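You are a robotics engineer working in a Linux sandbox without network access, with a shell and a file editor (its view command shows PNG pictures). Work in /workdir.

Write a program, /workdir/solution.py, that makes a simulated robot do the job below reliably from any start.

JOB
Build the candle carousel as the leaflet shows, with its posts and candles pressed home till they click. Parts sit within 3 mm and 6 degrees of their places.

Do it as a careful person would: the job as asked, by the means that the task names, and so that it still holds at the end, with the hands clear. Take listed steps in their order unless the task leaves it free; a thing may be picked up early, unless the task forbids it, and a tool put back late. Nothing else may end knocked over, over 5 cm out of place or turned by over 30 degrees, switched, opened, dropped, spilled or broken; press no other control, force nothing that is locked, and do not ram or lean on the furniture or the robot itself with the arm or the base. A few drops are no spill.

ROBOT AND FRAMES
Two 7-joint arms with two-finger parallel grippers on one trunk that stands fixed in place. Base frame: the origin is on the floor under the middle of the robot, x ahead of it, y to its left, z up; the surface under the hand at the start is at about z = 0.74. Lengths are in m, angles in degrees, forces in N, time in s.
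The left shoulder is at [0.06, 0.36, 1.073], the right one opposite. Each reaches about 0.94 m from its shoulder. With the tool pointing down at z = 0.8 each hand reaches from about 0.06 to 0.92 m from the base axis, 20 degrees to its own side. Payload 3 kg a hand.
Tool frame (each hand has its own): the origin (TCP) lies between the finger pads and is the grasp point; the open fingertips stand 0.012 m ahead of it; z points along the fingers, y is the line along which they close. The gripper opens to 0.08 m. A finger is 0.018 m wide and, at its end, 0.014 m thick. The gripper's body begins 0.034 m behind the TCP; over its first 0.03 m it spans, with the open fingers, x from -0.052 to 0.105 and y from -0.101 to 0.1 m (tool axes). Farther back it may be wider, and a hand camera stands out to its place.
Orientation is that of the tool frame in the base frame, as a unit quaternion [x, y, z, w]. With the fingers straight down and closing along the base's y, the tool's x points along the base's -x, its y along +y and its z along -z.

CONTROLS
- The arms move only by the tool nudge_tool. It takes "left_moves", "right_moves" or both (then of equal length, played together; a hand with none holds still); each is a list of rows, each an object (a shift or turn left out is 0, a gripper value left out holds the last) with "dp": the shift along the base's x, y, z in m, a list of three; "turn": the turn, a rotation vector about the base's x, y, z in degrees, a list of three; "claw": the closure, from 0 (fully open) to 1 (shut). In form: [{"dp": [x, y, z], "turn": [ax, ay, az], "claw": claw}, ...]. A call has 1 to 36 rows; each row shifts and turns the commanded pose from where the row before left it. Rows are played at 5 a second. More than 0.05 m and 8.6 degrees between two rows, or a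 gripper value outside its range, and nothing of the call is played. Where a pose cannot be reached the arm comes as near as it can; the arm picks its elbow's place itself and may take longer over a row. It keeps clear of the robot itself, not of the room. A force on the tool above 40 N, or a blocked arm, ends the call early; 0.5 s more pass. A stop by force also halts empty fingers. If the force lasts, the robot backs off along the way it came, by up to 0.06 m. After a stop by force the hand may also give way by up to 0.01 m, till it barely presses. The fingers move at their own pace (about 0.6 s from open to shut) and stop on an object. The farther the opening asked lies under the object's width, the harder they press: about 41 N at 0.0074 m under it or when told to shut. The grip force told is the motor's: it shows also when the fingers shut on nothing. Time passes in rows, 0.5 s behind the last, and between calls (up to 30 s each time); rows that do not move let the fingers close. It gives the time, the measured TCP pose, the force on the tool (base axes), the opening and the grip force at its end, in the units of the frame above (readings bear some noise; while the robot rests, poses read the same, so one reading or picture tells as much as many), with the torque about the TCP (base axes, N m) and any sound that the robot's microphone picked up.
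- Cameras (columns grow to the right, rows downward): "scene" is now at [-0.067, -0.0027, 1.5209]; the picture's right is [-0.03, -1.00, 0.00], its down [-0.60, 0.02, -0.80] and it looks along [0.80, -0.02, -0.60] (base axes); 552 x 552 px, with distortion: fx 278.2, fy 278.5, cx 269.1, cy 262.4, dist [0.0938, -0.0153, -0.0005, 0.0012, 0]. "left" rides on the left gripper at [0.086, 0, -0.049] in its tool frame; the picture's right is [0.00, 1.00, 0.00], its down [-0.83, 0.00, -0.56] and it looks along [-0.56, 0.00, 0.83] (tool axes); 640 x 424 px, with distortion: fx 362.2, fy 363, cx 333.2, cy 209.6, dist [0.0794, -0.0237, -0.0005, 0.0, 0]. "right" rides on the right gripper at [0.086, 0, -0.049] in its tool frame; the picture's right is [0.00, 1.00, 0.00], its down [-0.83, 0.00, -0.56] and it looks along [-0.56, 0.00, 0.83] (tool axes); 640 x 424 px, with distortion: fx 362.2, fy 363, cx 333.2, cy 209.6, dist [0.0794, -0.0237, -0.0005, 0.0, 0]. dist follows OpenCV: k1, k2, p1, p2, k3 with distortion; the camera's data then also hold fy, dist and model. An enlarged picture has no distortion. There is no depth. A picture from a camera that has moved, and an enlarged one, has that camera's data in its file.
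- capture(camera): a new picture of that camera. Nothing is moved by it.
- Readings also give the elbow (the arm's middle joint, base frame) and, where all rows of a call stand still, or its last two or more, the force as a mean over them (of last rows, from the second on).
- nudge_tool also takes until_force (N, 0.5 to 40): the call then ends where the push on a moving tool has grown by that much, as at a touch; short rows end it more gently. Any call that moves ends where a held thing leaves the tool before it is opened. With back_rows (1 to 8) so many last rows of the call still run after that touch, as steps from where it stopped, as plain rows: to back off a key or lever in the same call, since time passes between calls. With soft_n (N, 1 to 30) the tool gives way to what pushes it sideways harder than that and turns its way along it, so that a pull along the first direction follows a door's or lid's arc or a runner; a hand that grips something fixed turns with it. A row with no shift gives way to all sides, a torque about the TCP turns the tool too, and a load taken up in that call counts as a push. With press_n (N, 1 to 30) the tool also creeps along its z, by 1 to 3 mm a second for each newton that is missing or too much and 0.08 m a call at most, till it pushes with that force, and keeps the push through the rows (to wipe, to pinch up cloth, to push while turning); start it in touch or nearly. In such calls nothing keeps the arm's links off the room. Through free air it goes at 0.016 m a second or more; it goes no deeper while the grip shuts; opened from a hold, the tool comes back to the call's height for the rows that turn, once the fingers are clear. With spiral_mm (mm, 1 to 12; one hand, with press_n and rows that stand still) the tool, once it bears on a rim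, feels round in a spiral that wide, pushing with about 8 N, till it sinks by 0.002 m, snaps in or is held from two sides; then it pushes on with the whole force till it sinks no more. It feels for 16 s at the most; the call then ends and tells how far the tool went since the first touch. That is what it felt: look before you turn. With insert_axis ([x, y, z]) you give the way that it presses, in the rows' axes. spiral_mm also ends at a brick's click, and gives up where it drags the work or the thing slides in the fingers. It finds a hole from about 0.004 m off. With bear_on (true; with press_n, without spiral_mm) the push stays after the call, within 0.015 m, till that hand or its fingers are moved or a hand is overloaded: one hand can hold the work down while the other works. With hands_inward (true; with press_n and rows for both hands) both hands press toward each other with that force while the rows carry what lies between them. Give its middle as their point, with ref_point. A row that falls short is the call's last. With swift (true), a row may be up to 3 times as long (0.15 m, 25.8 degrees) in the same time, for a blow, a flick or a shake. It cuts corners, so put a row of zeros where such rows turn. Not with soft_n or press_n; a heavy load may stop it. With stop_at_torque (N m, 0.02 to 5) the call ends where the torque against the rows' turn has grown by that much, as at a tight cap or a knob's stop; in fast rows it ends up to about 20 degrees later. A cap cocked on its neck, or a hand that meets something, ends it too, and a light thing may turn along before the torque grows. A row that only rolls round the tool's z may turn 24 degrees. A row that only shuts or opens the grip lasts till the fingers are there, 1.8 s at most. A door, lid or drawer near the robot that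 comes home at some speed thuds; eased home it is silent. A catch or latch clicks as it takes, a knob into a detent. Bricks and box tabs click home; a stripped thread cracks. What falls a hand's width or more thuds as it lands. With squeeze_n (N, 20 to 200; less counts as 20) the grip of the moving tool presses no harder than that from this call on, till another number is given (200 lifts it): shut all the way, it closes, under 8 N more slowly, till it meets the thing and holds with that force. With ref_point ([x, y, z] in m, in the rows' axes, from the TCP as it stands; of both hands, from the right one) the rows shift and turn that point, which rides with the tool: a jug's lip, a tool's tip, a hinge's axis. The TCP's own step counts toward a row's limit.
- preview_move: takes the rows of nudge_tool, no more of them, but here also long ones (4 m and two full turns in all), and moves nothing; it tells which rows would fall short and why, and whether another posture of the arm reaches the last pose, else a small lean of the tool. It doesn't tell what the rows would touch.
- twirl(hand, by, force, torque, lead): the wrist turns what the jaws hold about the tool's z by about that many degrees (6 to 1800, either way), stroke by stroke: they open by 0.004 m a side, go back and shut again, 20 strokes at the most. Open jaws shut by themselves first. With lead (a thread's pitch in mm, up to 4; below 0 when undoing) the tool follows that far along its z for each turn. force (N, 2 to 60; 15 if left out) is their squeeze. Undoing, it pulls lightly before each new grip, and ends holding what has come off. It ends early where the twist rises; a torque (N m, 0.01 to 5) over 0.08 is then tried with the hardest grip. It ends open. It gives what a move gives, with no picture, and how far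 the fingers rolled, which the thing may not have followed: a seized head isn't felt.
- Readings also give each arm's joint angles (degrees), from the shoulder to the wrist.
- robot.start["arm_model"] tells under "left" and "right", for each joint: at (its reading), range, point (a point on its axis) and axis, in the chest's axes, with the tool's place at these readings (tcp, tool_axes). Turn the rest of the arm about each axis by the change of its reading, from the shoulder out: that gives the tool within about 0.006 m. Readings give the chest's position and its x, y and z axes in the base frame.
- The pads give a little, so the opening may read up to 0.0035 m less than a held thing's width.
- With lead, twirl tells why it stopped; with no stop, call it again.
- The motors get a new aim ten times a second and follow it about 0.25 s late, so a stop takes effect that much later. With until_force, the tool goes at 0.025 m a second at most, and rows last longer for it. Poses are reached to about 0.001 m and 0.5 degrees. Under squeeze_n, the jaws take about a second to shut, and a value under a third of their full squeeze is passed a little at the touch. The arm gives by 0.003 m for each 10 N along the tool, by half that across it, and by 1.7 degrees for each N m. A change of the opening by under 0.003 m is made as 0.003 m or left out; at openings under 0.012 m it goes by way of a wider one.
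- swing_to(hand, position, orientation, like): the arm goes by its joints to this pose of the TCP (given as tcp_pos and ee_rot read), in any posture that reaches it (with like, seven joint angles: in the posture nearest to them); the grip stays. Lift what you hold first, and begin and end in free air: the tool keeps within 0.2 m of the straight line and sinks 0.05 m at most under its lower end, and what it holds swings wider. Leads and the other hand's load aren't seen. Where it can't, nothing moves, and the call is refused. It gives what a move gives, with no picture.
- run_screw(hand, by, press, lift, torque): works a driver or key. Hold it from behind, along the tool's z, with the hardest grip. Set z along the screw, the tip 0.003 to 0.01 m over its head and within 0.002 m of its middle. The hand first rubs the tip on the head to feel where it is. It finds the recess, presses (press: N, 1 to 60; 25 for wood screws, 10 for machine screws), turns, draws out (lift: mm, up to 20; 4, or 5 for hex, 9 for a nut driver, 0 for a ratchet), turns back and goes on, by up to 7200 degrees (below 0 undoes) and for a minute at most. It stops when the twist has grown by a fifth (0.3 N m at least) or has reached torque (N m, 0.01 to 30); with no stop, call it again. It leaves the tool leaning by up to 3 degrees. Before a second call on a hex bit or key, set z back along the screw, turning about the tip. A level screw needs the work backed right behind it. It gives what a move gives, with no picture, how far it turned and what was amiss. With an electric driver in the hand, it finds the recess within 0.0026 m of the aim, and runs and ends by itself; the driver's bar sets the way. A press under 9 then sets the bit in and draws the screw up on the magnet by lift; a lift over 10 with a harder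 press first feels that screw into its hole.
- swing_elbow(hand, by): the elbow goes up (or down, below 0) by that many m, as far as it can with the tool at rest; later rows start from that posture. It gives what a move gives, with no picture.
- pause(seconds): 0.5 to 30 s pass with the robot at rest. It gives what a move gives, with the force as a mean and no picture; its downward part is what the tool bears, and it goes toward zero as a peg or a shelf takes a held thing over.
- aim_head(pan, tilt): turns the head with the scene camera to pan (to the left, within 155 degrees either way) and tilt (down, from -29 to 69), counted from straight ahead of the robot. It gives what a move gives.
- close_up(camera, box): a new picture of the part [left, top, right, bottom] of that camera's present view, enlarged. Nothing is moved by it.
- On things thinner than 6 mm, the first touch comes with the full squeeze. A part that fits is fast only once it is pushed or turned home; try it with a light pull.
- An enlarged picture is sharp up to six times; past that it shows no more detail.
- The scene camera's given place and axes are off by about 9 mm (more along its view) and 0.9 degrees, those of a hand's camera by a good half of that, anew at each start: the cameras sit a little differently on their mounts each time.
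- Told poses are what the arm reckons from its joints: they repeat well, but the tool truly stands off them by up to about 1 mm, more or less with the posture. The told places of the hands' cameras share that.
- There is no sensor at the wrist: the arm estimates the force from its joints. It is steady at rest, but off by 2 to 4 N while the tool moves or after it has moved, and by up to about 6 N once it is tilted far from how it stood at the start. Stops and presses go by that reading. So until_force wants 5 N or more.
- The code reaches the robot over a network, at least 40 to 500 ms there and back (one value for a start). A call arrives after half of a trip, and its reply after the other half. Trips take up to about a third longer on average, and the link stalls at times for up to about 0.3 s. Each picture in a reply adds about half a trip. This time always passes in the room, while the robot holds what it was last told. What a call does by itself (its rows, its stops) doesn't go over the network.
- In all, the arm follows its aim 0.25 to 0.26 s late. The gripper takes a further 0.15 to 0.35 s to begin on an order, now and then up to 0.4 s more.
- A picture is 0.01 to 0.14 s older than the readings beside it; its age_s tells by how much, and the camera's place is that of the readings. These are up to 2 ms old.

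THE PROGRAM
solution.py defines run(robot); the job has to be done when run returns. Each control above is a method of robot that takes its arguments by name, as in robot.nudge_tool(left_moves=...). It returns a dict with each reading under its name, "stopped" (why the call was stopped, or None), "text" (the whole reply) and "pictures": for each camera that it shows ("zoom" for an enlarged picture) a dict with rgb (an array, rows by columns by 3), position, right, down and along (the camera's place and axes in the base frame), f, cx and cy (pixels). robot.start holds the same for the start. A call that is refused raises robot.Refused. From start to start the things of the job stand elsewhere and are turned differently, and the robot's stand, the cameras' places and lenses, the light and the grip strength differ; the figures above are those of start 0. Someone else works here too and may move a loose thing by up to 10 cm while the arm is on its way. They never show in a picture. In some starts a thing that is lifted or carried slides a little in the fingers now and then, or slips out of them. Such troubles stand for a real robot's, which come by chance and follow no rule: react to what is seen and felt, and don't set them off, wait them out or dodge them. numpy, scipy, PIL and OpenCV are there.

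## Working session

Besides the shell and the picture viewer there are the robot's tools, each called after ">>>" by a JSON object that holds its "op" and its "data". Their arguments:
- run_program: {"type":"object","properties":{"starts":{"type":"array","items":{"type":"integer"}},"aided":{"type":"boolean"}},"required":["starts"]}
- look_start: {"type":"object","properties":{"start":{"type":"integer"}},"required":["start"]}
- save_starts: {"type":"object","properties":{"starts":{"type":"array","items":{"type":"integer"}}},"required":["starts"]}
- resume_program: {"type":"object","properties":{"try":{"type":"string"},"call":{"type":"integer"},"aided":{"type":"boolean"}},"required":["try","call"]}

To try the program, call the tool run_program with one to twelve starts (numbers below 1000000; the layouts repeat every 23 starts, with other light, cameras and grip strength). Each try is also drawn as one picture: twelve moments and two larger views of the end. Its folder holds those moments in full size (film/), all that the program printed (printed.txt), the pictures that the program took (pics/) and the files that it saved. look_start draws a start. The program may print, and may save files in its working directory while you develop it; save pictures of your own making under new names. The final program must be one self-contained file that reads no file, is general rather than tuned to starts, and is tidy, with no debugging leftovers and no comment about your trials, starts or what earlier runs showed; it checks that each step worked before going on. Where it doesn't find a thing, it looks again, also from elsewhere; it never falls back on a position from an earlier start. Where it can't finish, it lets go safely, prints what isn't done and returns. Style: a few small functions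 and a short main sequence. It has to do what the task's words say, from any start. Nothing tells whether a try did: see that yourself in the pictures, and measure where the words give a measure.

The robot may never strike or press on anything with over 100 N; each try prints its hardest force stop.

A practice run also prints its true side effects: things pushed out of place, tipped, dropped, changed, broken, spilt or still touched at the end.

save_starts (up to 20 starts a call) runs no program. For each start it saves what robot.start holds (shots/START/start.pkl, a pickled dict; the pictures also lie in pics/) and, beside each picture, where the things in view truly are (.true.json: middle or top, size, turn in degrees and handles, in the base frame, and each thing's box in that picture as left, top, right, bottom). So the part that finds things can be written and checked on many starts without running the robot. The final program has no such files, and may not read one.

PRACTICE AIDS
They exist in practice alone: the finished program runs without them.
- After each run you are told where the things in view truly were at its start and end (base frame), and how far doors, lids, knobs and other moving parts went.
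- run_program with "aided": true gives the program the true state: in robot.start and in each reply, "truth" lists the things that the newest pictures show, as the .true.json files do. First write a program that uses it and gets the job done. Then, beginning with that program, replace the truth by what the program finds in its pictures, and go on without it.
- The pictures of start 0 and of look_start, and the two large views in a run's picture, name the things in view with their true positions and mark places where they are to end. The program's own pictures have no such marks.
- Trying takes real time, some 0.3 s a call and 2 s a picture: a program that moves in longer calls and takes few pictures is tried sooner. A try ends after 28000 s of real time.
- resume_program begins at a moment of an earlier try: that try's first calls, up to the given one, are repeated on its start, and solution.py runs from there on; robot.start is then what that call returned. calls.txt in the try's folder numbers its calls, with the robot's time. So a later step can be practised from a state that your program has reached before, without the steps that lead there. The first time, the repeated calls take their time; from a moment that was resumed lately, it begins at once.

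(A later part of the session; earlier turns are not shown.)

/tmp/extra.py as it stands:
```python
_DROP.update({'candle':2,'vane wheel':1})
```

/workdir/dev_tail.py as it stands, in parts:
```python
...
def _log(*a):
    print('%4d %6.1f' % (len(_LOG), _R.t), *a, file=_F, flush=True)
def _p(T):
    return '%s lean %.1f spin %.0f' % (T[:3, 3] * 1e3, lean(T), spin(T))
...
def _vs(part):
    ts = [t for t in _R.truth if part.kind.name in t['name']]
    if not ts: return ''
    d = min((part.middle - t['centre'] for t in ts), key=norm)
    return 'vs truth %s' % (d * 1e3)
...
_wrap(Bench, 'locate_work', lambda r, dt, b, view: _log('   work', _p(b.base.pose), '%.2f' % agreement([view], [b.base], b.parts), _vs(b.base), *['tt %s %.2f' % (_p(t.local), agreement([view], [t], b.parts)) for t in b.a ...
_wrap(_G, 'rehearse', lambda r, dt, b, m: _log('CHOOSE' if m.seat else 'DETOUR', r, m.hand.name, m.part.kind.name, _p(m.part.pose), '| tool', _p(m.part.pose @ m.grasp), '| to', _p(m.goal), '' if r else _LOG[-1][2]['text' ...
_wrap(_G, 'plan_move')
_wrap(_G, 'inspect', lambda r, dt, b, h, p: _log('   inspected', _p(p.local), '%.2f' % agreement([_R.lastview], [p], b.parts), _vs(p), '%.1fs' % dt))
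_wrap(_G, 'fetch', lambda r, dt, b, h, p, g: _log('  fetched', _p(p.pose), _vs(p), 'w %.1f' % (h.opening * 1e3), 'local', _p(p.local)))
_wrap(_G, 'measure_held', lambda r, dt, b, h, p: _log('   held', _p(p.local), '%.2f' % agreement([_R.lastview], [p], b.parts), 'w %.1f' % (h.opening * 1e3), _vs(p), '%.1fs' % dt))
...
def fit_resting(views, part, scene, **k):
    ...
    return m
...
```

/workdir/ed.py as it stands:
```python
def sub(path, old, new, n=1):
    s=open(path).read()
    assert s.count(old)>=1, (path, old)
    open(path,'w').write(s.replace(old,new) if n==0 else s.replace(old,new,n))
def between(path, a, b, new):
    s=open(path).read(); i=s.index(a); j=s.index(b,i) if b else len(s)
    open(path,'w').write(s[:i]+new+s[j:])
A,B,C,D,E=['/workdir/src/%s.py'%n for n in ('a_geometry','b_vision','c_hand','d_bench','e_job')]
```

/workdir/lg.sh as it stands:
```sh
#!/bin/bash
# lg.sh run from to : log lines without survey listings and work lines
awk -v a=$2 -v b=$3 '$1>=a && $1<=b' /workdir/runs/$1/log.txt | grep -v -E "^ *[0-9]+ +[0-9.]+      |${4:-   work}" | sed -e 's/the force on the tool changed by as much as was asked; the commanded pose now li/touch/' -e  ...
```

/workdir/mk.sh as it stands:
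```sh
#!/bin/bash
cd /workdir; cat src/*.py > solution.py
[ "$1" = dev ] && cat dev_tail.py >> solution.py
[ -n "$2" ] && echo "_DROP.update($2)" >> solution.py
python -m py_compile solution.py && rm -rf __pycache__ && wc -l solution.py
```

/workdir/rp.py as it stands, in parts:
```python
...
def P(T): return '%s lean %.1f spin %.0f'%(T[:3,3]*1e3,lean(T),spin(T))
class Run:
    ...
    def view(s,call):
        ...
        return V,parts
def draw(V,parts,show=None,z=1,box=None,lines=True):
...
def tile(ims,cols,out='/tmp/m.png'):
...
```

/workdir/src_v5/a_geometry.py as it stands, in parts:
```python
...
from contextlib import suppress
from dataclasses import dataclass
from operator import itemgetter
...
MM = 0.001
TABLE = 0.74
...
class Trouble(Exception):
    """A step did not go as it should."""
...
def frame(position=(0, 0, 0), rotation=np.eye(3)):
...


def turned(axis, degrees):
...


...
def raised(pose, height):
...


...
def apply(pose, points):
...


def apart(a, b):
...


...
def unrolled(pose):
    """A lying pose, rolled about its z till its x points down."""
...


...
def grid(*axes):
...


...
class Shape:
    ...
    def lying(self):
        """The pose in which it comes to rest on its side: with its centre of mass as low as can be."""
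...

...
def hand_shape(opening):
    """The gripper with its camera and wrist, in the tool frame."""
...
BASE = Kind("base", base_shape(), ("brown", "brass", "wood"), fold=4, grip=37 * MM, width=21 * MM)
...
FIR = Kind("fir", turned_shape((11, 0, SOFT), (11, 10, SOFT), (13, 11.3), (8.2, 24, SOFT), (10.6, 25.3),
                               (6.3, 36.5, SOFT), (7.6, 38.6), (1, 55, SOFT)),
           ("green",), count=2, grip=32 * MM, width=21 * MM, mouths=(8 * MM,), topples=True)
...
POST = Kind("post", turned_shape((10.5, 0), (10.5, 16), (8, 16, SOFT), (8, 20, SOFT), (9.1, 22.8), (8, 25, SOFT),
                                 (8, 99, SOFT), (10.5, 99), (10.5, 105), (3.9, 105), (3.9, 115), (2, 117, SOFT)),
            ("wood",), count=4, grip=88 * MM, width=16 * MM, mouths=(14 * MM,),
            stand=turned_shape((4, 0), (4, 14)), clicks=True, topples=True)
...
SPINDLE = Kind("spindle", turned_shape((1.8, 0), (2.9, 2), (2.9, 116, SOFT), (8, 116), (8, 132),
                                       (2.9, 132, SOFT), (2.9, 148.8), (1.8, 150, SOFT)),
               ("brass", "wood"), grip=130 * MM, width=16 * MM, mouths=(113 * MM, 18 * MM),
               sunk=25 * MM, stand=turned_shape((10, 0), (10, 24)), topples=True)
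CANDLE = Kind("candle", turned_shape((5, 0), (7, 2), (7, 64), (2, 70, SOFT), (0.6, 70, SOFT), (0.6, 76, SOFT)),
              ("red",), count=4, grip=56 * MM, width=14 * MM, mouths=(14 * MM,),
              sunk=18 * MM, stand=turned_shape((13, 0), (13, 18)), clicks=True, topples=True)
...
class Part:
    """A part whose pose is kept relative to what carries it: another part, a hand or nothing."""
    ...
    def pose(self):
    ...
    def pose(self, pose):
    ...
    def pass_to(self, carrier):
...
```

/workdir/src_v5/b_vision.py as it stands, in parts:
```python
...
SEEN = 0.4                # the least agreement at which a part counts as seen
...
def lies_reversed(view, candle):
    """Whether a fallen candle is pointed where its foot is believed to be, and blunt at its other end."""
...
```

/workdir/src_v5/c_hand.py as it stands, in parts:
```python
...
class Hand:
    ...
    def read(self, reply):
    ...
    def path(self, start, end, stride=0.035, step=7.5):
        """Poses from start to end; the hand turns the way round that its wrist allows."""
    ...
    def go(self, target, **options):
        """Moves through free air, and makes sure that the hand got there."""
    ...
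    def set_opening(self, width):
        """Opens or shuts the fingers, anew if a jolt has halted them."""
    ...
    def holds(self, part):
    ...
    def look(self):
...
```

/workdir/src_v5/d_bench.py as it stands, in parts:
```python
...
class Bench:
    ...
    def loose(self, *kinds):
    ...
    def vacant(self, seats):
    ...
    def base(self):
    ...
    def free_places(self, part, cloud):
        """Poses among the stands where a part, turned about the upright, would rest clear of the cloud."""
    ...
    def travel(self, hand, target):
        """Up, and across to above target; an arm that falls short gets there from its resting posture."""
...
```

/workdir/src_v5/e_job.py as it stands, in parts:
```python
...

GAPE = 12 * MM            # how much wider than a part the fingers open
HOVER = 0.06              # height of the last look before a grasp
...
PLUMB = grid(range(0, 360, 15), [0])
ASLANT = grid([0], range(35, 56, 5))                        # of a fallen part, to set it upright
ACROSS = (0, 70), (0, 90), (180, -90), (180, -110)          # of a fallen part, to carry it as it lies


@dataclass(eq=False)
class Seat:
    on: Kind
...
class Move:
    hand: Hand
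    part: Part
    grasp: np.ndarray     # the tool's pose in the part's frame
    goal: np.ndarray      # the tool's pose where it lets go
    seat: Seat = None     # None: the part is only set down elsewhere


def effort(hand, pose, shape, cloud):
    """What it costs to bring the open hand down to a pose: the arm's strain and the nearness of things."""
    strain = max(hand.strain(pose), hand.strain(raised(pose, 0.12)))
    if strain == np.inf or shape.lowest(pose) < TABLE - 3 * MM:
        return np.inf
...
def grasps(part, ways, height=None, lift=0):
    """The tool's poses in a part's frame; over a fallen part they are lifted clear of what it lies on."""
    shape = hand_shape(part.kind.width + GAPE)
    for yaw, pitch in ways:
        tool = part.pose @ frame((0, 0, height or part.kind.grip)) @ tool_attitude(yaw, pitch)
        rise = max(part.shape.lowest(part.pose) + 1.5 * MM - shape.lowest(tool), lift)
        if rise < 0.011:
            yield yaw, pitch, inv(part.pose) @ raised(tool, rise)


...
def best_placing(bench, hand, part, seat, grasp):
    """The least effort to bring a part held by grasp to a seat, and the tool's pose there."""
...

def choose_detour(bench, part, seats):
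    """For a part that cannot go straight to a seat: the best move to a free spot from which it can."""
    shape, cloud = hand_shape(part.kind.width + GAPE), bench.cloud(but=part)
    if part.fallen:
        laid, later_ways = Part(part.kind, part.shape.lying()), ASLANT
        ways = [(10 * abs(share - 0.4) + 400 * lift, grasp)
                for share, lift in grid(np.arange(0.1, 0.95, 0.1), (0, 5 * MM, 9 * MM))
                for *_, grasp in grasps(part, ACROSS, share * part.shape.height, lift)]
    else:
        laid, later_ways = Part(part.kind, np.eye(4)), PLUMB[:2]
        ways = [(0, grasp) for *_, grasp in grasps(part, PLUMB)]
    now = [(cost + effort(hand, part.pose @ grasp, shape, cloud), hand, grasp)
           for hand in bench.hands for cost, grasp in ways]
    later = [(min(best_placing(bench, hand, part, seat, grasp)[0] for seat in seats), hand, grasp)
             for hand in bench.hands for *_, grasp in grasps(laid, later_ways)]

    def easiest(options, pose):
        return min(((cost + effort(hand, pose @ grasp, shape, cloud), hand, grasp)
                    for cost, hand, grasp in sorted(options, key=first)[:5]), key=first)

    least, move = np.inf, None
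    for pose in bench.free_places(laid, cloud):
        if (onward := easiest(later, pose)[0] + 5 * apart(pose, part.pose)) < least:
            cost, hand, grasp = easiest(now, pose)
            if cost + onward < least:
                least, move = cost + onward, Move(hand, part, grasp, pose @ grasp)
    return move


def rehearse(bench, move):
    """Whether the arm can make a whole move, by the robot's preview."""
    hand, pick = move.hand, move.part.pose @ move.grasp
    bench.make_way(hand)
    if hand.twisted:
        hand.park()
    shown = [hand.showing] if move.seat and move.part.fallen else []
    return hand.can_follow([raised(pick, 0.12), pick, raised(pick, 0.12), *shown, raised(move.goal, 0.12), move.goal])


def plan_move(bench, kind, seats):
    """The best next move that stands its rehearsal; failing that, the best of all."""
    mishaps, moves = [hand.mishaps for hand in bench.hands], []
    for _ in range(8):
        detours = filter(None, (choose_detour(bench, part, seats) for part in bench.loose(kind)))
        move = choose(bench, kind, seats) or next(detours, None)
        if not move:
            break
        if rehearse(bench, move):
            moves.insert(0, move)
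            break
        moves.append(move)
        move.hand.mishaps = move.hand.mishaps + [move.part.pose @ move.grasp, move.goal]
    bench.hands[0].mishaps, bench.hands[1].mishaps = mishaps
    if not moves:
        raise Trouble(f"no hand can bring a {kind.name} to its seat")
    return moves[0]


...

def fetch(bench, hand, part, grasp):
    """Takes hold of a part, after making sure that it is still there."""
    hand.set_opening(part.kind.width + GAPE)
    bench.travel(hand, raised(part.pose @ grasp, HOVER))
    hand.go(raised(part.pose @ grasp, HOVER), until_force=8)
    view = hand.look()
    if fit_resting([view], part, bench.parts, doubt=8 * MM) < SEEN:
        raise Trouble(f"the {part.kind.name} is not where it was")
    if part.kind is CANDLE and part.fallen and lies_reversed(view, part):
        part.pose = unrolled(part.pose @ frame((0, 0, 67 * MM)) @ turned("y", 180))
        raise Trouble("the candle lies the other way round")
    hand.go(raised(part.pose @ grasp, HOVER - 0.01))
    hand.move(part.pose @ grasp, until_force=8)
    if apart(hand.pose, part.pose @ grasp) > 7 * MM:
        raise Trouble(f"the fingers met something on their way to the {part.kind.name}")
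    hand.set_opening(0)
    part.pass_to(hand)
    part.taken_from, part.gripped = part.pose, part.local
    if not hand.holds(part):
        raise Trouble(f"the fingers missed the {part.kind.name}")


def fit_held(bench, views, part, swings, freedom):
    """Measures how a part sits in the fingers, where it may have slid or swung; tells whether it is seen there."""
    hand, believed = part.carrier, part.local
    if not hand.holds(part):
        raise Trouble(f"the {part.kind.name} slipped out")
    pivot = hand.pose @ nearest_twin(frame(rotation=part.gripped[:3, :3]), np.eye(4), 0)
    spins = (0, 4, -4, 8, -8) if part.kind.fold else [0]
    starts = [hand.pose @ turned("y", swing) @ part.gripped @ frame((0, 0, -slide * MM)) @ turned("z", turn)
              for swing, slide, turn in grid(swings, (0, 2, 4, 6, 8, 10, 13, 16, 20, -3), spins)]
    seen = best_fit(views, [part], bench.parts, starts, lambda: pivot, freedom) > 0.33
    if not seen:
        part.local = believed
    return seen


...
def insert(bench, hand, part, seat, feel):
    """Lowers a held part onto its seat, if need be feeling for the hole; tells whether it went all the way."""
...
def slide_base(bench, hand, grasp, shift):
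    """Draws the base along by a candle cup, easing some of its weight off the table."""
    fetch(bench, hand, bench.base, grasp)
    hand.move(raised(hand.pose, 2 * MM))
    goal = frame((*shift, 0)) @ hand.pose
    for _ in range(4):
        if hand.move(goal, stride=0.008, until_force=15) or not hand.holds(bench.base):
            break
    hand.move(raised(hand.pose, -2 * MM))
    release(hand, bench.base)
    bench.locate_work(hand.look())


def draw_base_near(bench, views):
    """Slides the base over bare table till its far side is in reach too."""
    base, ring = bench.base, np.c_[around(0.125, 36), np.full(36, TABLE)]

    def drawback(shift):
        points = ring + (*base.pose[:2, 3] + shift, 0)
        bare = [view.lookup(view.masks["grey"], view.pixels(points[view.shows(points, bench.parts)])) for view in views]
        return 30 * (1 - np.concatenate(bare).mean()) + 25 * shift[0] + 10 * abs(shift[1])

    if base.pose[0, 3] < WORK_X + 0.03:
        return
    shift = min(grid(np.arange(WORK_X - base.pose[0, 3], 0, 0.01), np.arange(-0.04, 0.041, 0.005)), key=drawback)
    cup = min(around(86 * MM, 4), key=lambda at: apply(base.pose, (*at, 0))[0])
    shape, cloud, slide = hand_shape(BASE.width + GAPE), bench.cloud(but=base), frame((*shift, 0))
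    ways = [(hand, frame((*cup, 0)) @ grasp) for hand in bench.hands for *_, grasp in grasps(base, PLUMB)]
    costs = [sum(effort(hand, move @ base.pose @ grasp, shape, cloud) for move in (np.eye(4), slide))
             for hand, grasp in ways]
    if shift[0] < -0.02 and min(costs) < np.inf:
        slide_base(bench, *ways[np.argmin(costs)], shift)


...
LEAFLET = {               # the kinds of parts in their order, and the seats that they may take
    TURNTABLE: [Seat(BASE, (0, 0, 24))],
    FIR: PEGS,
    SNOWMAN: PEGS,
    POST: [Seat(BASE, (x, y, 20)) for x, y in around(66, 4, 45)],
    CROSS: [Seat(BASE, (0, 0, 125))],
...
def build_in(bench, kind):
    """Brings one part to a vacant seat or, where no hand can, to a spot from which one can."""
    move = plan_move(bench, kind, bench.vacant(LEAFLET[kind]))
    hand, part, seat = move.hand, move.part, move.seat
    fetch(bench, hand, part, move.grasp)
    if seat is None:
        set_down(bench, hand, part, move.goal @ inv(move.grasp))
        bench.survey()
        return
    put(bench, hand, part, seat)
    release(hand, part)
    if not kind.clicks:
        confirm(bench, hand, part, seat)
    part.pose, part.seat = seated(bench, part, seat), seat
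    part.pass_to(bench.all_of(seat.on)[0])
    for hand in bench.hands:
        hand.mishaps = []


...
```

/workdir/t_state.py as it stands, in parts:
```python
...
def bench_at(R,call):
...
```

```bash
cd /workdir && grep -E "survey|   post" runs/036_start119/log.txt | awk '$1>340' | head -24 | cut -c1-130; python - <<'E'
import sys,glob,os; sys.path.insert(0,'/workdir')
from rp import *
R=Run('036_start119'); cs=[c for c in R.views if c>420][:4]
ims=[]
for c in cs:
    V,parts=R.view(c); ims.append(draw(V,parts,show=[p for p in parts if p.carrier is None and p.kind is POST]))
tile(ims,2)
E
```

```text
 395  791.4 survey 8 views 266s
 395  791.4      post [646.1  65.6 761.6] lean 0.1 spin -15 0.71 seated
 395  791.4      post [552.8  66.1 761.5] lean 0.1 spin -1 0.69 seated
 395  791.4      post [646.6 158.9 761.6] lean 0.1 spin -60 0.69 seated
 395  791.4      post [ 676.5 -195.1  754.2] lean 90.0 spin -12 0.50 vs truth [  87.8 -272.9  -64.8]
 443  930.1 survey 8 views 275s
 443  930.1      post [645.9  65.4 761.4] lean 0.1 spin -15 0.70 seated
 443  930.1      post [552.6  65.9 761.3] lean 0.1 spin -1 0.71 seated
 443  930.1      post [646.5 158.7 761.3] lean 0.1 spin -60 0.70 seated
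 443  930.1      post [ 675.9 -194.9  754.5] lean 89.9 spin -12 0.49 vs truth [  87.1 -272.9  -64.5]
 517 1144.5 survey 12 views 281s
 517 1144.5      post [645.8  65.4 761.3] lean 0.1 spin -15 0.73 seated
 517 1144.5      post [552.5  65.9 761.4] lean 0.1 spin -1 0.71 seated
 517 1144.5      post [646.3 158.7 761.3] lean 0.1 spin -60 0.70 seated
 517 1144.5      post [ 676.9 -196.4  755.2] lean 91.0 spin -11 0.44 vs truth [  88.3 -273.7  -64.8]
 565 1271.6 survey 8 views 226s
 565 1271.6      post [646.3  65.1 761.5] lean 0.1 spin -15 0.68 seated
 565 1271.6      post [553.   65.6 761.4] lean 0.1 spin -1 0.65 seated
 565 1271.6      post [646.8 158.4 761.4] lean 0.1 spin -60 0.62 seated
 565 1271.6      post [ 676.5 -195.3  754.2] lean 89.9 spin -12 0.48 vs truth [  87.8 -273.1  -64.7]
 613 1408.7 survey 8 views 242s
 613 1408.7      post [646.3  65.1 761.2] lean 0.1 spin -15 0.68 seated
 613 1408.7      post [552.9  65.7 761.1] lean 0.1 spin -1 0.66 seated
 613 1408.7      post [646.9 158.4 761.1] lean 0.1 spin -60 0.63 seated
```

View /tmp/m.png

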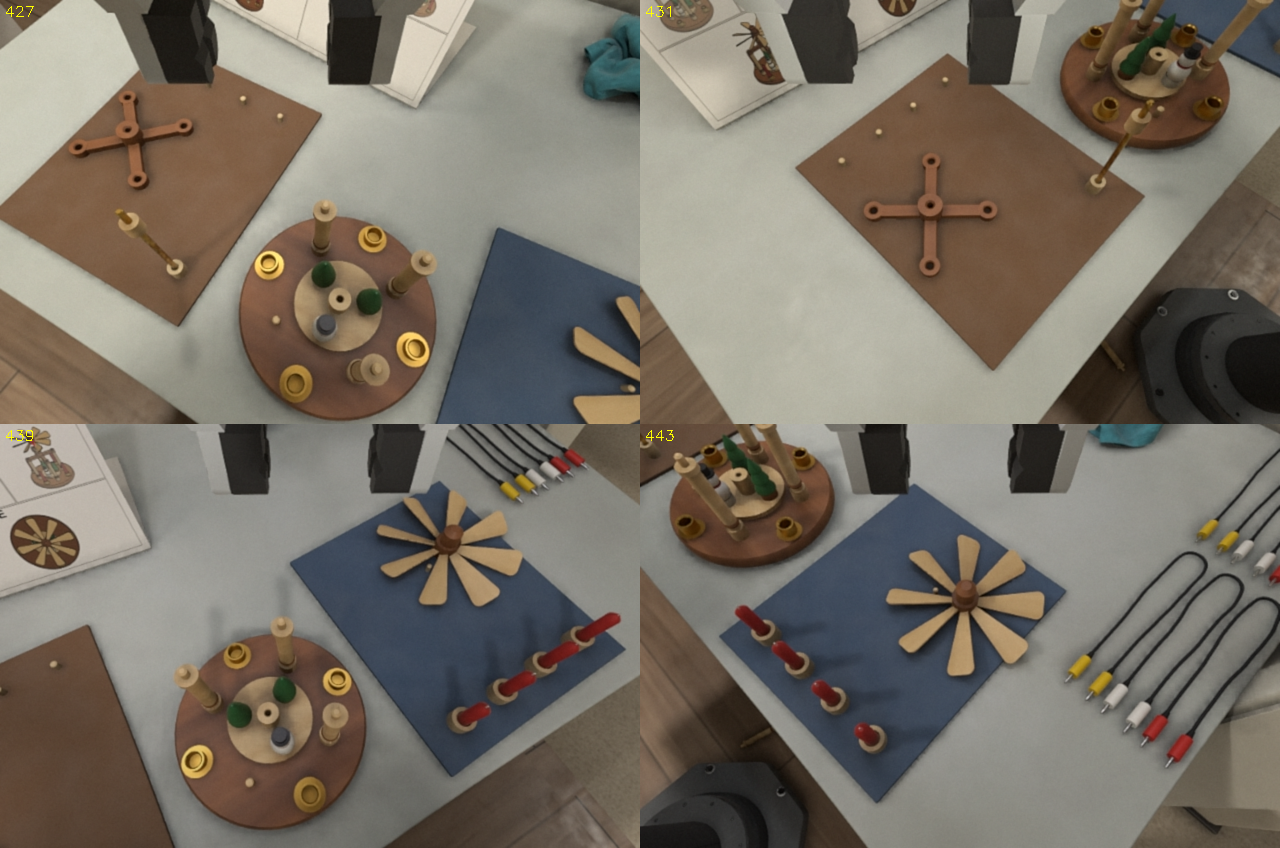

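```bash
cd /workdir && cat > /tmp/t_feas.py <<'E'
from rp import *
from t_state import *
rng=np.random.default_rng(int(sys.argv[1]))
A0=[(0, 70), (0, 90), (180, -90), (180, -110)]
A1=[(0,p) for p in (35,50,110)]+[(180,p) for p in (-70,-130,-145)]
def feas(b,part,ways,skews,extra=0):
    cloud=b.cloud(but=part); shape=hand_shape(part.kind.width+GAPE+extra); best=np.inf
    for share,lift,skew in grid((.1,.3,.5,.7,.9),(0,7*MM),skews):
        for *_,g in grasps(part,ways,share*part.shape.height,lift):
            T=part.pose@g; T=frame(T[:3,3])@turned('z',skew)@frame(rotation=T[:3,:3])
            for h in b.hands:
                if effort(h,T,shape,cloud)<25: return True
    return False
import collections
res=collections.defaultdict(list)
for name in (['035_start92','035_start94','035_start96'],['035_start97','035_start101','035_start102'])[int(sys.argv[1])%2]:
    R=Run(name)
    for kind,nb in ((POST,2),(POST,3),(SPINDLE,0),(CANDLE,1),(CANDLE,3),(FIR,1)):
        c=[c for c,v in R.views.items() if any(n==kind.name and car=='hand' for n,T,car in v['parts']) and sum(n==kind.name and car not in(None,'hand') for n,T,car in v['parts'])==nb][0]
        b=bench_at(R,c); part=[p for p in b.parts if p.carrier and not isinstance(p.carrier,Part)][0]; part.carrier=None
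        tree=KDTree(b.cloud(but=part)); ly=kind.shape.lying()
        for where in ('table','base'):
            n=0
            for _ in range(400):
                r=rng.uniform(0.11,0.22) if where=='table' else rng.uniform(0.055,0.095); a=rng.uniform(0,7)
                part.pose=frame((*(b.base.pose[:2,3]+r*np.array([np.cos(a),np.sin(a)])),TABLE+(0.003 if where=='table' else 0.021)))@turned('z',rng.uniform(0,360))@ly
                pts=apply(part.pose,kind.shape.cloud[::3])
                if tree.query(pts)[0].min()<0.002 or (where=='table' and norm(pts[:,:2]-b.base.pose[:2,3],axis=1).min()<0.106) or pts[:,0].min()<0.43: continue
                f0=feas(b,part,A0,[0]); f1=f0 or feas(b,part,A1,[0]); f2=f1 or feas(b,part,A0+A1,[-20,20],0.008); f3=f2 or feas(b,part,A0+A1,[-40,40],0.02)
                res[kind.name,where].append((f0,f1,f2,f3)); n+=1
                if n==4: break
for k,v in res.items(): print(k,len(v),np.sum(v,0))
E
(PYTHONPATH=/workdir:$PYTHONPATH timeout 560 python /tmp/t_feas.py 0 > /tmp/f0.txt 2>&1 &) ; PYTHONPATH=/workdir:$PYTHONPATH timeout 560 python /tmp/t_feas.py 1 > /tmp/f1.txt 2>&1; sleep 15; cat /tmp/f0.txt /tmp/f1.txt
```

```text
('post', 'table') 24 [22 23 24 24]
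('post', 'base') 24 [19 19 22 23]
('spindle', 'table') 12 [11 12 12 12]
('spindle', 'base') 12 [ 9 10 11 11]
('candle', 'table') 24 [19 20 22 23]
('candle', 'base') 24 [ 5  5 11 12]
('fir', 'table') 12 [11 11 12 12]
('fir', 'base') 12 [ 8  8 11 11]
('post', 'table') 24 [21 23 23 23]
('post', 'base') 24 [18 18 20 22]
('spindle', 'table') 12 [12 12 12 12]
('spindle', 'base') 12 [ 6  9 12 12]
('candle', 'table') 24 [18 19 21 23]
('candle', 'base') 24 [ 5 11 11 13]
('fir', 'table') 12 [11 11 12 12]
('fir', 'base') 12 [ 9 10 11 11]
```

```bash
cd /workdir && cat > /tmp/e4.py <<'E'
from ed import *
between(E,'GAPE = 12 * MM','HOVER =','')
between(E,'ACROSS = ','@dataclass(eq=False)\nclass Seat','''ACROSS = [(yaw, way * pitch) for yaw, way in ((0, 1), (180, -1))    # of a fallen part, to carry it as it lies
          for pitch in 90 + way * np.array([20, 0, -20, -40, -55])]


def gape(kind, skew=0):
    """How far the fingers open to take a part."""
    return kind.width + (12 + 0.45 * abs(skew)) * MM


def askew(grasp, skew):
    """A grasp of a fallen part, turned about the upright."""
    return frame(grasp[:3, 3]) @ turned("x", skew) @ frame(rotation=grasp[:3, :3])


''')
sub(E,'''    goal: np.ndarray      # the tool's pose where it lets go
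    seat: Seat = None     # None: the part is only set down elsewhere
''','''    goal: np.ndarray      # the tool's pose where it lets go
    seat: Seat = None     # None: the part is only set down elsewhere
    skew: float = 0       # where room is short the fingers come askew, and turn the part as they shut

    @property
    def pick(self):
        return self.part.pose @ askew(self.grasp, self.skew)
''')
s=open(E).read()
s=s.replace('part.kind.width + GAPE','gape(part.kind)').replace('kind.width + GAPE','gape(kind)').replace('BASE.width + GAPE','gape(BASE)')
open(E,'w').write(s)
between(E,'def choose_detour(','def rehearse(','''def ways_to_lift(bench, part):
    """The moves that lift a part as it rests, with their efforts."""
    if part.fallen:
        ways = [(10 * abs(share - 0.4) + 400 * lift, grasp)
                for share, lift in grid(np.arange(0.1, 0.95, 0.1), (0, 7 * MM))
                for *_, grasp in grasps(part, ACROSS, share * part.shape.height, lift)]
    else:
        ways = [(0, grasp) for *_, grasp in grasps(part, PLUMB)]
    cloud = bench.cloud(but=part)
    for skew in (0, 20, -20, 40, -40) if part.fallen else [0]:
        shape = hand_shape(gape(part.kind, skew))
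        for hand, (cost, grasp) in itertools.product(bench.hands, ways):
            move = Move(hand, part, grasp, None, skew=skew)
            yield cost + abs(skew) / 4 + effort(hand, move.pick, shape, cloud), move


def choose_detour(bench, part, seats):
    """For a part that cannot go straight to a seat: the best move to a free spot from which it can."""
    shape, cloud = hand_shape(gape(part.kind)), bench.cloud(but=part)
    laid = Part(part.kind, part.shape.lying() if part.fallen else np.eye(4))
    now = sorted(ways_to_lift(bench, part), key=first)[:5]
    later = sorted([(min(best_placing(bench, hand, part, seat, grasp)[0] for seat in seats), hand, grasp)
                    for hand in bench.hands for *_, grasp in grasps(laid, ASLANT if part.fallen else PLUMB[:2])],
                   key=first)[:5]
    least, best = np.inf, None
    for pose in bench.free_places(laid, cloud):
        onward = min(cost + effort(hand, pose @ grasp, shape, cloud) for cost, hand, grasp in later)
        onward += 5 * apart(pose, part.pose)
        for cost, move in now:
            if cost + onward < least and (total := cost + onward + effort(move.hand, pose @ move.grasp, shape, cloud)) < least:
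                least, best = total, replace(move, goal=pose @ move.grasp)
    return best


''')
sub(E,'''        for cost, move in now:
            if cost + onward < least and (total := cost + onward + effort(move.hand, pose @ move.grasp, shape, cloud)) < least:
                least, best = total, replace(move, goal=pose @ move.grasp)
''','''        for cost, move in now:
            if cost + onward < least:
                further = effort(move.hand, pose @ move.grasp, shape, cloud)
                if cost + onward + further < least:
                    least, best = cost + onward + further, replace(move, goal=pose @ move.grasp)
''')
sub(A,'from dataclasses import dataclass','from dataclasses import dataclass, replace')
sub(E,'hand, pick = move.hand, move.part.pose @ move.grasp','hand, pick = move.hand, move.pick')
sub(E,'[move.part.pose @ move.grasp, move.goal]','[move.pick, move.goal]')
between(E,'def fetch(','def fit_held(','''def fetch(bench, move):
    """Takes hold of a part, after making sure that it is still there."""
    hand, part = move.hand, move.part
    hand.set_opening(gape(part.kind, move.skew))
    bench.travel(hand, raised(move.pick, HOVER))
    hand.go(raised(move.pick, HOVER), until_force=8)
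    view = hand.look()
    if fit_resting([view], part, bench.parts, doubt=8 * MM) < SEEN:
        raise Trouble(f"the {part.kind.name} is not where it was")
    if part.kind is CANDLE and part.fallen and lies_reversed(view, part):
        part.pose = unrolled(part.pose @ frame((0, 0, 67 * MM)) @ turned("y", 180))
        raise Trouble("the candle lies the other way round")
    hand.go(raised(move.pick, HOVER - 0.01))
    hand.move(move.pick, until_force=8)
    if apart(hand.pose, move.pick) > 7 * MM:
        raise Trouble(f"the fingers met something on their way to the {part.kind.name}")
    hand.set_opening(0)
    part.pose = move.pick @ inv(move.grasp)
    part.pass_to(hand)
    part.taken_from, part.gripped = part.pose, part.local
    if not hand.holds(part):
        raise Trouble(f"the fingers missed the {part.kind.name}")


''')
sub(E,'    fetch(bench, hand, bench.base, grasp)\n','    fetch(bench, Move(hand, bench.base, grasp))\n')
sub(E,'    fetch(bench, hand, part, move.grasp)\n','    fetch(bench, move)\n')
sub(E,'''    grasp: np.ndarray     # the tool's pose in the part's frame
    goal: np.ndarray      # the tool's pose where it lets go
    seat: Seat = None     # None: the part is only set down elsewhere
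    skew: float = 0       # where room is short the fingers come askew, and turn the part as they shut
''','''    grasp: np.ndarray         # the tool's pose in the part's frame
    goal: np.ndarray = None   # the tool's pose where it lets go
    seat: Seat = None         # None: the part is only set down elsewhere
    skew: float = 0           # where room is short the fingers come askew, and turn the part as they shut
''')
sub(E,'Move(hand, part, grasp, None, skew=skew)','Move(hand, part, grasp, skew=skew)')
D_='/workdir/dev_tail.py'
sub(D_,"lambda r, dt, b, h, p, g: _log('  fetched', _p(p.pose), _vs(p), 'w %.1f' % (h.opening * 1e3), 'local', _p(p.local))","lambda r, dt, b, m: _log('  fetched', _p(m.part.pose), _vs(m.part), 'w %.1f' % (m.hand.opening * 1e3), 'local', _p(m.part.local), 'skew', m.skew)")
sub(D_,"_p(m.part.pose @ m.grasp)","_p(m.pick)")
E
PYTHONPATH=/workdir python /tmp/e4.py; sed -n 1,30p src/e_job.py; grep -n GAPE src/*
cat > /tmp/t_p.py <<'E'
from rp import *
from t_state import *
print(ACROSS)
for name,call,kind in (('031_start74',1240,POST),('036_start122',330,POST),('036_start120',385,POST),('036_start120',385,FIR),('036_start116',520,FIR),('036_start116',520,SPINDLE),('036_start115',364,POST),('036_start115',837,CANDLE)):
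    R=Run(name)
    c=max(c for c in R.views if c<=call) if '74' in name else min(c for c in R.views if c>=call)
    b=bench_at(R,c)
    seats=b.vacant(LEAFLET[kind]); t=time.time()
    for p in b.loose(kind):
        if not p.fallen: continue
        w=sorted(ways_to_lift(b,p),key=first)[0]
        m=choose_detour(b,p,seats); print(name,kind.name,'%.1f'%w[0],w[1].skew,m and (m.hand.name,m.skew,P(m.grasp),P(m.pick),P(m.goal)),'%.0fs'%(time.time()-t))
E
PYTHONPATH=/workdir:$PYTHONPATH python /tmp/t_p.py
```

```text
# ---------------------------------------------------------------- choosing how to take and bring a part

HOVER = 0.06              # height of the last look before a grasp
WORK_X = 0.60             # where the base is in easy reach of both hands
FROM_ABOVE = grid(range(0, 360, 15), range(-20, 31, 10))    # grasps, as yaw and pitch in the part's frame
PLUMB = grid(range(0, 360, 15), [0])
ASLANT = grid([0], range(35, 56, 5))                        # of a fallen part, to set it upright
ACROSS = [(yaw, way * pitch) for yaw, way in ((0, 1), (180, -1))    # of a fallen part, to carry it as it lies
          for pitch in 90 + way * np.array([20, 0, -20, -40, -55])]


def gape(kind, skew=0):
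    """How far the fingers open to take a part."""
    return kind.width + (12 + 0.45 * abs(skew)) * MM


def askew(grasp, skew):
    """A grasp of a fallen part, turned about the upright."""
    return frame(grasp[:3, 3]) @ turned("x", skew) @ frame(rotation=grasp[:3, :3])


@dataclass(eq=False)
class Seat:
    on: Kind
    place: tuple          # in mm, on the part that carries it

    def pose(self, bench):
        return bench.all_of(self.on)[0].pose @ frame(np.multiply(self.place, MM)) @ turned("z", 45)


[(0, np.int64(110)), (0, np.int64(90)), (0, np.int64(70)), (0, np.int64(50)), (0, np.int64(35)), (180, np.int64(-70)), (180, np.int64(-90)), (180, np.int64(-110)), (180, np.int64(-130)), (180, np.int64(-145))]
031_start74 post 11.7 0 ('left', 0, '[ -6.9  -0.  106.1] lean 110.0 spin 0', '[654.2 354.3 775.8] lean 166.9 spin -36', '[500.2 463.1 763.2] lean 160.0 spin 90') 7s
036_start122 post 3.0 0 ('right', 0, '[-3.1  0.  46.8] lean 90.0 spin 0', '[525.8 121.8 753.8] lean 179.8 spin 35', '[503.1 104.9 759.3] lean 180.0 spin -150') 21s
036_start120 post 10.2 0 ('left', 0, '[-5.5 -0.  23.4] lean 70.0 spin 180', '[653.9 158.9 775.9] lean 160.0 spin 18', '[552.9 384.4 761.8] lean 160.0 spin -60') 20s
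036_start120 fir inf 0 None 18s
036_start116 fir 21.9 20 None 22s
036_start116 spindle inf 0 None 22s
036_start115 post 1.5 0 ('left', 0, '[ 0.   0.  46.8] lean 70.0 spin 180', '[750.4  70.8 760.8] lean 171.6 spin -150', '[564.3 370.2 756.2] lean 160.0 spin -60') 12s
036_start115 candle 10.7 0 ('right', 0, '[-9.1  0.  68.4] lean 110.0 spin -0', '[533.2 148.  756.3] lean 160.1 spin 179', '[ 637.3 -168.8  761.8] lean 160.0 spin -30') 32s
```

```bash
cd /workdir && cat > /tmp/e5.py <<'E'
from ed import *
between(E,'ACROSS = ','\n\ndef gape','''ACROSS = [*grid([0], (35, 50, 70, 90, 110)),                # of a fallen part, to carry it as it lies
          *grid([180], (-70, -90, -110, -130, -145))]
''')
E
PYTHONPATH=/workdir python /tmp/e5.py; ./lg.sh 036_start122 285 380 | head -20; cat > /tmp/t_p.py <<'E'
from rp import *
from t_state import *
R=Run('036_start122'); kind=POST
for call in (355,385,914):
    c=min(c for c in R.views if c>=call)
    b=bench_at(R,c); print(c,len(b.parts))
    seats=b.vacant(LEAFLET[kind]); t=time.time()
    for p in b.loose(kind):
        if not p.fallen: continue
        w=sorted(ways_to_lift(b,p),key=first)[0]
        m=choose_detour(b,p,seats); print(P(p.pose),'%.1f'%w[0],w[1].skew,m and (m.hand.name,m.skew,P(m.grasp),P(m.pick),P(m.goal)),'%.0fs'%(time.time()-t))
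E
PYTHONPATH=/workdir:$PYTHONPATH python /tmp/t_p.py
```

```text
 285 503.1 CHOOSE True left post [786. 269.1 746.2] lean 0.0 spin -0 | tool [786. 269.1 834.2] lean 180.0 spin -45 | to [554.1 32.9 848.8] lean 179.9 spin -86 
 291 512.0 rest post moved [1.3 0.7 0.3] lean 0.0 0.82 vs truth [ 1.4 -0.2 1. ]
 294 517.1 fetched [787.4 269.8 746.5] lean 0.0 spin -0 vs truth [ 0.4 -0.2 -0. ] w 16.0 local [ 0.3 -0.3 87.4] lean 179.8 spin -45
 296 521.5 DROPPING post [558.1 37. 887. ] lean 0.2 spin -11
 297 522.8 -> ['heard: thud'] [0.5585, 0.0367, 0.9742] [-2.1, -0.2, -1.5] 0.05
 299 526.1 TROUBLE in build_in dropped on purpose
 322 555.6 figures 3 [ 0.1 -0.1 24.3] lean 0.3 spin 29 ['0.77', '0.66', '0.65']
 322 555.6 survey 4 views 86s
 322 555.6 base at [603.6 -10.4 739.9] lean 0.1 spin 4
 327 591.5 CHOOSE True left post [786.1 209.2 746.5] lean 0.1 spin 0 | tool [786.1 209.4 834.5] lean 179.9 spin -60 | to [553.7 33. 847.7] lean 179.9 spin -86 
 332 600.5 rest post moved [1.5 0.4 0. ] lean 0.0 0.83 vs truth [ 0.5 -0.4 1. ]
 335 605.6 fetched [787.5 209.6 746.5] lean 0.0 spin 0 vs truth [ 0.5 -0.4 -0. ] w 16.0 local [-0.6 0.6 88.2] lean 179.8 spin -60
 339 610.5 held [-0.7 0.7 88.1] lean 179.8 spin -60 0.85 w 16.0 vs truth [ 0.6 -0.8 0.8] 0.5s
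 342 615.7 held [-0.6 0.6 88.1] lean 179.8 spin -60 0.85 w 15.8 vs truth [ 1.2 -1. 0.1] 0.4s
 342 615.7 aligned True [-0.3 -0.3 22.1] lean 0.2 spin -0 | tool [554. 33.7 870.7] lean 179.7 spin -101
 344 619.6 -> row 8 (left hand): touch [] [0.5551, 0.0331, 0.85] [-3.6, -1.2, -0.7] 0.0158
 344 619.6 inserted True [1. 0. 1.4] lean 0.2 spin 0
 347 622.3 -> ['heard: snap'] [0.555, 0.033, 0.8483] [-6.7, 1.0, 14.0] 0.0158
 348 623.2 pressed True
 350 625.5 DONE post left: 1
355 16
[487.6  94.8 750.5] lean 89.8 spin 35 13.4 20 ('left', 20, '[-5.5  0.  23.4] lean 70.0 spin 180', '[506.7 108.3 756.1] lean 159.8 spin -165', '[514.8 324.7 761.8] lean 160.0 spin -60') 23s
391 16
[487.1  95.6 750.6] lean 89.9 spin 35 12.9 20 ('left', 20, '[-5.6  0.  11.7] lean 70.0 spin 180', '[496.7 102.3 756.2] lean 159.9 spin -165', '[520.6 354.5 761.8] lean 160.0 spin -60') 23s
914 16
[486.9  95.5 750.4] lean 89.7 spin 35 12.9 20 ('left', 20, '[-5.5  0.  23.4] lean 70.0 spin 180', '[506.1 108.9 756.1] lean 159.7 spin -165', '[514.8 324.7 761.8] lean 160.0 spin -60') 24s
```

```bash
cd /workdir && echo "_DROP.update({'candle':4})" > /tmp/x.py && python mkres.py 036_start122 299 /tmp/x.py
```

```text
1520 solution.py
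```

>>> {"op": "resume_program", "data": {"try": "036_start122", "call": 299, "aided": true}}

```text
start 122: the program ran to its end; ended at 3429 s after 1143 calls; force stops 0; side effects: carousel candle2 on the floor; picture: runs/037_start122/film.png
truly, at the start (base frame, m): carousel base middle [0.709, 0.001, 0.758], turned -80.0 degrees; carousel turntable middle [0.663, 0.232, 0.761], turned -169.0 degrees; wooden snowman middle [0.567, 0.395, 0.773], turned -144.0 degrees; wooden fir middle [0.536, 0.337, 0.773], turned -90.0 degrees; wooden fir middle [0.536, 0.275, 0.773], turned -90.0 degrees; top cross middle [0.661, 0.359, 0.758], turned -90.0 degrees; brass spindle middle [0.549, 0.201, 0.821], turned -90.0 degrees; vane wheel middle [0.639, -0.306, 0.769], turned -98.0 degrees; turned post middle [0.786, 0.39, 0.804], turned -90.0 degrees; turned post middle [0.786, 0.33, 0.804], turned -90.0 degrees; turned post middle [0.786, 0.27, 0.804], turned -90.0 degrees; turned post middle [0.787, 0.21, 0.804], turned -90.0 degrees; slim candle middle [0.503, -0.195, 0.781], turned -90.0 degrees; slim candle middle [0.503, -0.255, 0.781], turned -90.0 degrees; slim candle middle [0.503, -0.315, 0.781], turned -90.0 degrees; slim candle middle [0.502, -0.375, 0.781], turned -90.0 degrees
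truly, at the end (base frame, m): carousel base middle [0.603, -0.009, 0.758], turned -85.0 degrees; carousel turntable middle [0.603, -0.009, 0.779], turned 123.0 degrees; wooden snowman middle [0.629, 0.008, 0.797], turned 71.0 degrees; wooden fir middle [0.605, -0.041, 0.797], turned 153.0 degrees; wooden fir middle [0.576, 0.004, 0.797], turned -41.0 degrees; top cross middle [0.603, -0.01, 0.877], turned -85.0 degrees; brass spindle middle [0.603, -0.009, 0.851], turned -85.0 degrees; vane wheel middle [0.639, -0.306, 0.769], turned -98.0 degrees; turned post middle [0.653, -0.052, 0.819], turned -160.0 degrees; turned post middle [0.56, -0.06, 0.819], turned -160.0 degrees; turned post middle [0.645, 0.041, 0.819], turned 23.0 degrees; turned post middle [0.552, 0.034, 0.819], turned -86.0 degrees; slim candle middle [0.869, 0.037, 0.747], turned 0.0 degrees; slim candle middle [0.688, -0.003, 0.798], turned -41.0 degrees; slim candle middle [0.502, -0.375, 0.781], turned -90.0 degrees; navy parts board middle [0.628, -0.286, 0.752], turned -90.0 degrees
Setback: dropped on purpose.
Setback: dropped on purpose.
Setback: a candle is nowhere to be seen.
Setback: a candle is nowhere to be seen.
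Setback: a candle is nowhere to be seen.
Setback: a candle is nowhere to be seen.
Setback: a candle is nowhere to be seen.
Setback: a candle is nowhere to be seen.
Setback: a candle is nowhere to be seen.
Setback: a candle is nowhere to be seen.
Setback: a candle is nowhere to be seen.
Setback: a candle is nowhere to be seen.
Setback: a candle is nowhere to be seen.
Setback: a candle is nowhere to be seen.
undone ['candle', 'vane wheel']
```

```bash
cd /workdir; python ev.py 037_start122 | grep -v "nowhere" | cut -c1-150; ./lg.sh 037_start122 0 700 "   work|   held|aligned|figures|snap|touch|pressed|inserted|nowhere" | head -60
```

```text
== 037_start122
2 ** MOVED turned post [0. 0. 0.] now [535. 129. 750.] tilt 90
52 DETOUR True left post tool to [514.8 324.7 761.8] lean 160.0 spin -60
66 ** FELL turned post [-7.2 -2.2 -1.8] now [492. 350. 754.] tilt 94
103 ** SLID turned post [-0.4 -1.5 0.9] tilt 94->45 z 973 w 14.8
114 ** SLID turned post [ 0.2 0.6 -0.7] tilt 45->0 z 962 w 14.8
190 ** FELL slim candle [ 23.4 44.1 -219.6] now [709. 35. 767.] tilt 121
191 ** MOVED slim candle [159. 2. -20.] now [868. 37. 747.] tilt 90
192 TROUBLE in build_in dropped on purpose
255 ** FELL slim candle [ -60.6 69.7 -238.6] now [527. 109. 747.] tilt 90
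256 ** MOVED slim candle [-262. 59. -739.] now [265. 168. 8.] tilt 90
257 ** MOVED slim candle [-52. -36. 0.] now [213. 132. 8.] tilt 90
257 TROUBLE in build_in dropped on purpose
1143 END cpu 4033
 22 556.6 survey 4 views 73s
 22 556.6 base at [603.8 -10.3 739.8] lean 0.1 spin 4
 27 592.4 CHOOSE True left post [786.3 209.4 746.5] lean 0.1 spin 0 | tool [786.5 209.5 834.5] lean 179.9 spin -60 | to [553.8 33.1 847.7] lean 179.9 spin -86 
 32 601.8 rest post moved [1. 0.1 0.1] lean 0.0 0.85 vs truth [ 0.4 -0.5 1. ]
 35 606.9 fetched [787.3 209.5 746.5] lean 0.0 spin 0 vs truth [ 0.4 -0.5 0. ] w 16.0 local [-0.4 -0.1 88. ] lean 179.6 spin -60 skew 0
 44 620.6 -> row 8 (left hand): touch [] [0.5539, 0.0327, 0.8495] [-2.6, -0.3, -1.2] 0.0158
 51 627.4 DONE post left: 1
 52 627.4 DETOUR True left post [487.6 94.9 750. ] lean 89.7 spin 35 | tool [506.7 108.4 755.7] lean 159.7 spin -165 | to [514.8 324.7 761.8] lean 160.0 spin -60 
 58 655.0 rest post moved [-0.4 0.6 0.5] lean 89.8 0.80 vs truth [0.2 0. 0.7]
 61 660.3 fetched [483.8 102.9 750.5] lean 89.9 spin 15 vs truth [3.3 1. 0.7] w 14.8 local [-24.5 0.2 -2.1] lean 69.9 spin 180 skew 20
 65 679.4 -> row 24 (left hand): the force on the tool changed by as much as was asked; the commanded pose now l [] [0.5144, 0.3248, 0.7628] [-1.1, -1.1, -2.3] 0.0148
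 88 710.5 survey 4 views 3s
 88 710.5 DONE post left: 1
 93 719.9 CHOOSE True left post [523. 300. 757.2] lean 90.8 spin 122 | tool [476.4 374.6 761.9] lean 134.2 spin 122 | to [646.5 46.5 847.8] lean 134.9 spin -100 
 98 731.1 rest post moved [-0.3 -0. 0.3] lean 93.7 0.81 vs truth [ 0.3 -0.1 -0.3]
 100 735.3 -> row 2 (left hand): touch [] [0.4774, 0.3756, 0.7608] [-2.7, 0.6, 0.7] 0.0279
 101 736.5 fetched [522.7 300. 757.5] lean 93.7 spin 121 vs truth [ 0.3 -0.1 -0.3] w 14.8 local [55.5 0.8 68.5] lean 135.1 spin -0 skew 0
 109 752.0 inspected [55. 0.1 69.1] lean 134.9 spin 1 0.68 vs truth [ 0.9 0.2 -0.4] 0.2s
 121 775.3 -> row 8 (left hand): touch [] [0.6477, 0.0502, 0.8488] [-3.3, 1.2, -1.7] 0.0148
 128 782.0 DONE post left: 0
 129 782.0 CHOOSE True left cross [661.3 358.7 745.9] lean 0.1 spin 45 | tool [661.3 358.7 769.9] lean 179.9 spin -60 | to [602.8 -9.4 889.5] lean 180.0 spin -56 
 135 795.1 rest cross moved [0. 0.6 0.6] lean 0.1 0.91 vs truth [0.4 0.3 0.5]
 138 800.4 fetched [661.4 359.3 746.5] lean 0.1 spin 45 vs truth [ 0.4 -0.7 0.5] w 27.2 local [-0.2 -0.2 24. ] lean 179.8 spin -105 skew 0
 151 817.3 rest cross moved [ 0.4 -0.1 0.3] lean 0.1 0.86 vs truth [0.7 0.6 0.7]
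 151 817.3 DONE cross left: 0
 152 817.3 CHOOSE True left spindle [546.8 198.2 746.4] lean 3.2 spin 0 | tool [552.3 203. 876.1] lean 176.8 spin -60 | to [603.4 -9.2 906.4] lean 179.9 spin -101 
 157 824.5 rest spindle moved [ 0.1 -0.5 -0.1] lean 4.0 0.90 vs truth [0.8 0.2 0.1]
 160 829.6 fetched [546.9 197.7 746.3] lean 4.0 spin 0 vs truth [ 0.8 -0.8 0.1] w 15.1 local [ -0.4 -0.6 130.4] lean 179.7 spin -60 skew 0
 178 856.7 rest spindle moved [ 1. 0. -0.1] lean 0.3 0.85 vs truth [ 0.4 -0.4 0.6]
 178 856.7 DONE spindle left: 0
 179 856.7 CHOOSE True left candle [ 503.6 -194.7 744.4] lean 0.0 spin 0 | tool [ 503.6 -194.7 800.4] lean 170.0 spin -135 | to [689.6 -3.2 819.3] lean 169.8 spin -176 
 184 876.7 rest candle moved [-0.8 -1.4 0.6] lean 0.0 0.64 vs truth [-0.1 -1.1 2. ]
 187 882.0 fetched [ 502.9 -196.1 745. ] lean 0.0 spin 0 vs truth [-1.1 -1.1 2. ] w 14.0 local [ 9.5 -0.5 54.8] lean 170.0 spin -135 skew 0
 189 886.2 DROPPING candle [683.8 -8.9 949.7] lean 0.4 spin -41
 190 887.5 -> ['heard: thud'] [0.6844, -0.0098, 1.0062] [-1.6, 0.8, -2.5] 0.05
 192 890.9 TROUBLE in build_in dropped on purpose
 214 923.2 survey 4 views 44s
 214 923.2 base at [602.5 -9.8 739.8] lean 0.1 spin 5
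 215 923.2 CHOOSE True right candle [ 503.6 -254.9 744.8] lean 0.0 spin 0 | tool [ 503.6 -254.9 800.8] lean 170.0 spin 135 | to [688.3 -3. 818.7] lean 169.9 spin -175 
 220 962.0 rest candle moved [-0.5 0.2 -0.1] lean 0.0 0.65 vs truth [0.1 0.3 1.6]
 223 967.1 fetched [ 503.1 -254.7 744.6] lean 0.0 spin 0 vs truth [0.1 0.3 1.6] w 14.0 local [ 9.7 0.5 55.4] lean 170.1 spin 135 skew 0
 232 985.8 -> row 8 (right hand): the force on the tool changed by as much as was asked; the commanded pose now l [] [0.6884, -0.0021, 0.8192] [0.9, 2.0, 0.6] 0.014
 239 992.8 DONE candle left: 3
 244 1008.2 CHOOSE True left candle [ 503.2 -315.2 744.5] lean 0.0 spin 0 | tool [ 503.2 -315.2 800.5] lean 160.0 spin -75 | to [596.1 76.5 818. ] lean 159.9 spin -86 
 249 1021.8 rest candle moved [-0. -0.8 0.7] lean 0.0 0.50 vs truth [ 0.2 -1. 2.2]
 252 1027.6 fetched [ 503.2 -316. 745.2] lean 0.0 spin 0 vs truth [ 0.2 -1. 2.2] w 13.9 local [19.2 -0.1 52.2] lean 159.5 spin -74 skew 0
 254 1032.5 DROPPING candle [587.3 38. 949.8] lean 0.3 spin -10
 255 1034.0 -> ['heard: thud'] [0.5879, 0.0386, 1.0054] [-2.9, 0.5, -1.9] 0.0498
 256 1035.6 -> ['heard: thud'] [0.5879, 0.0386, 1.0054] [-2.8, 0.5, -1.9] 0.0498
 257 1037.1 TROUBLE in build_in dropped on purpose
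```

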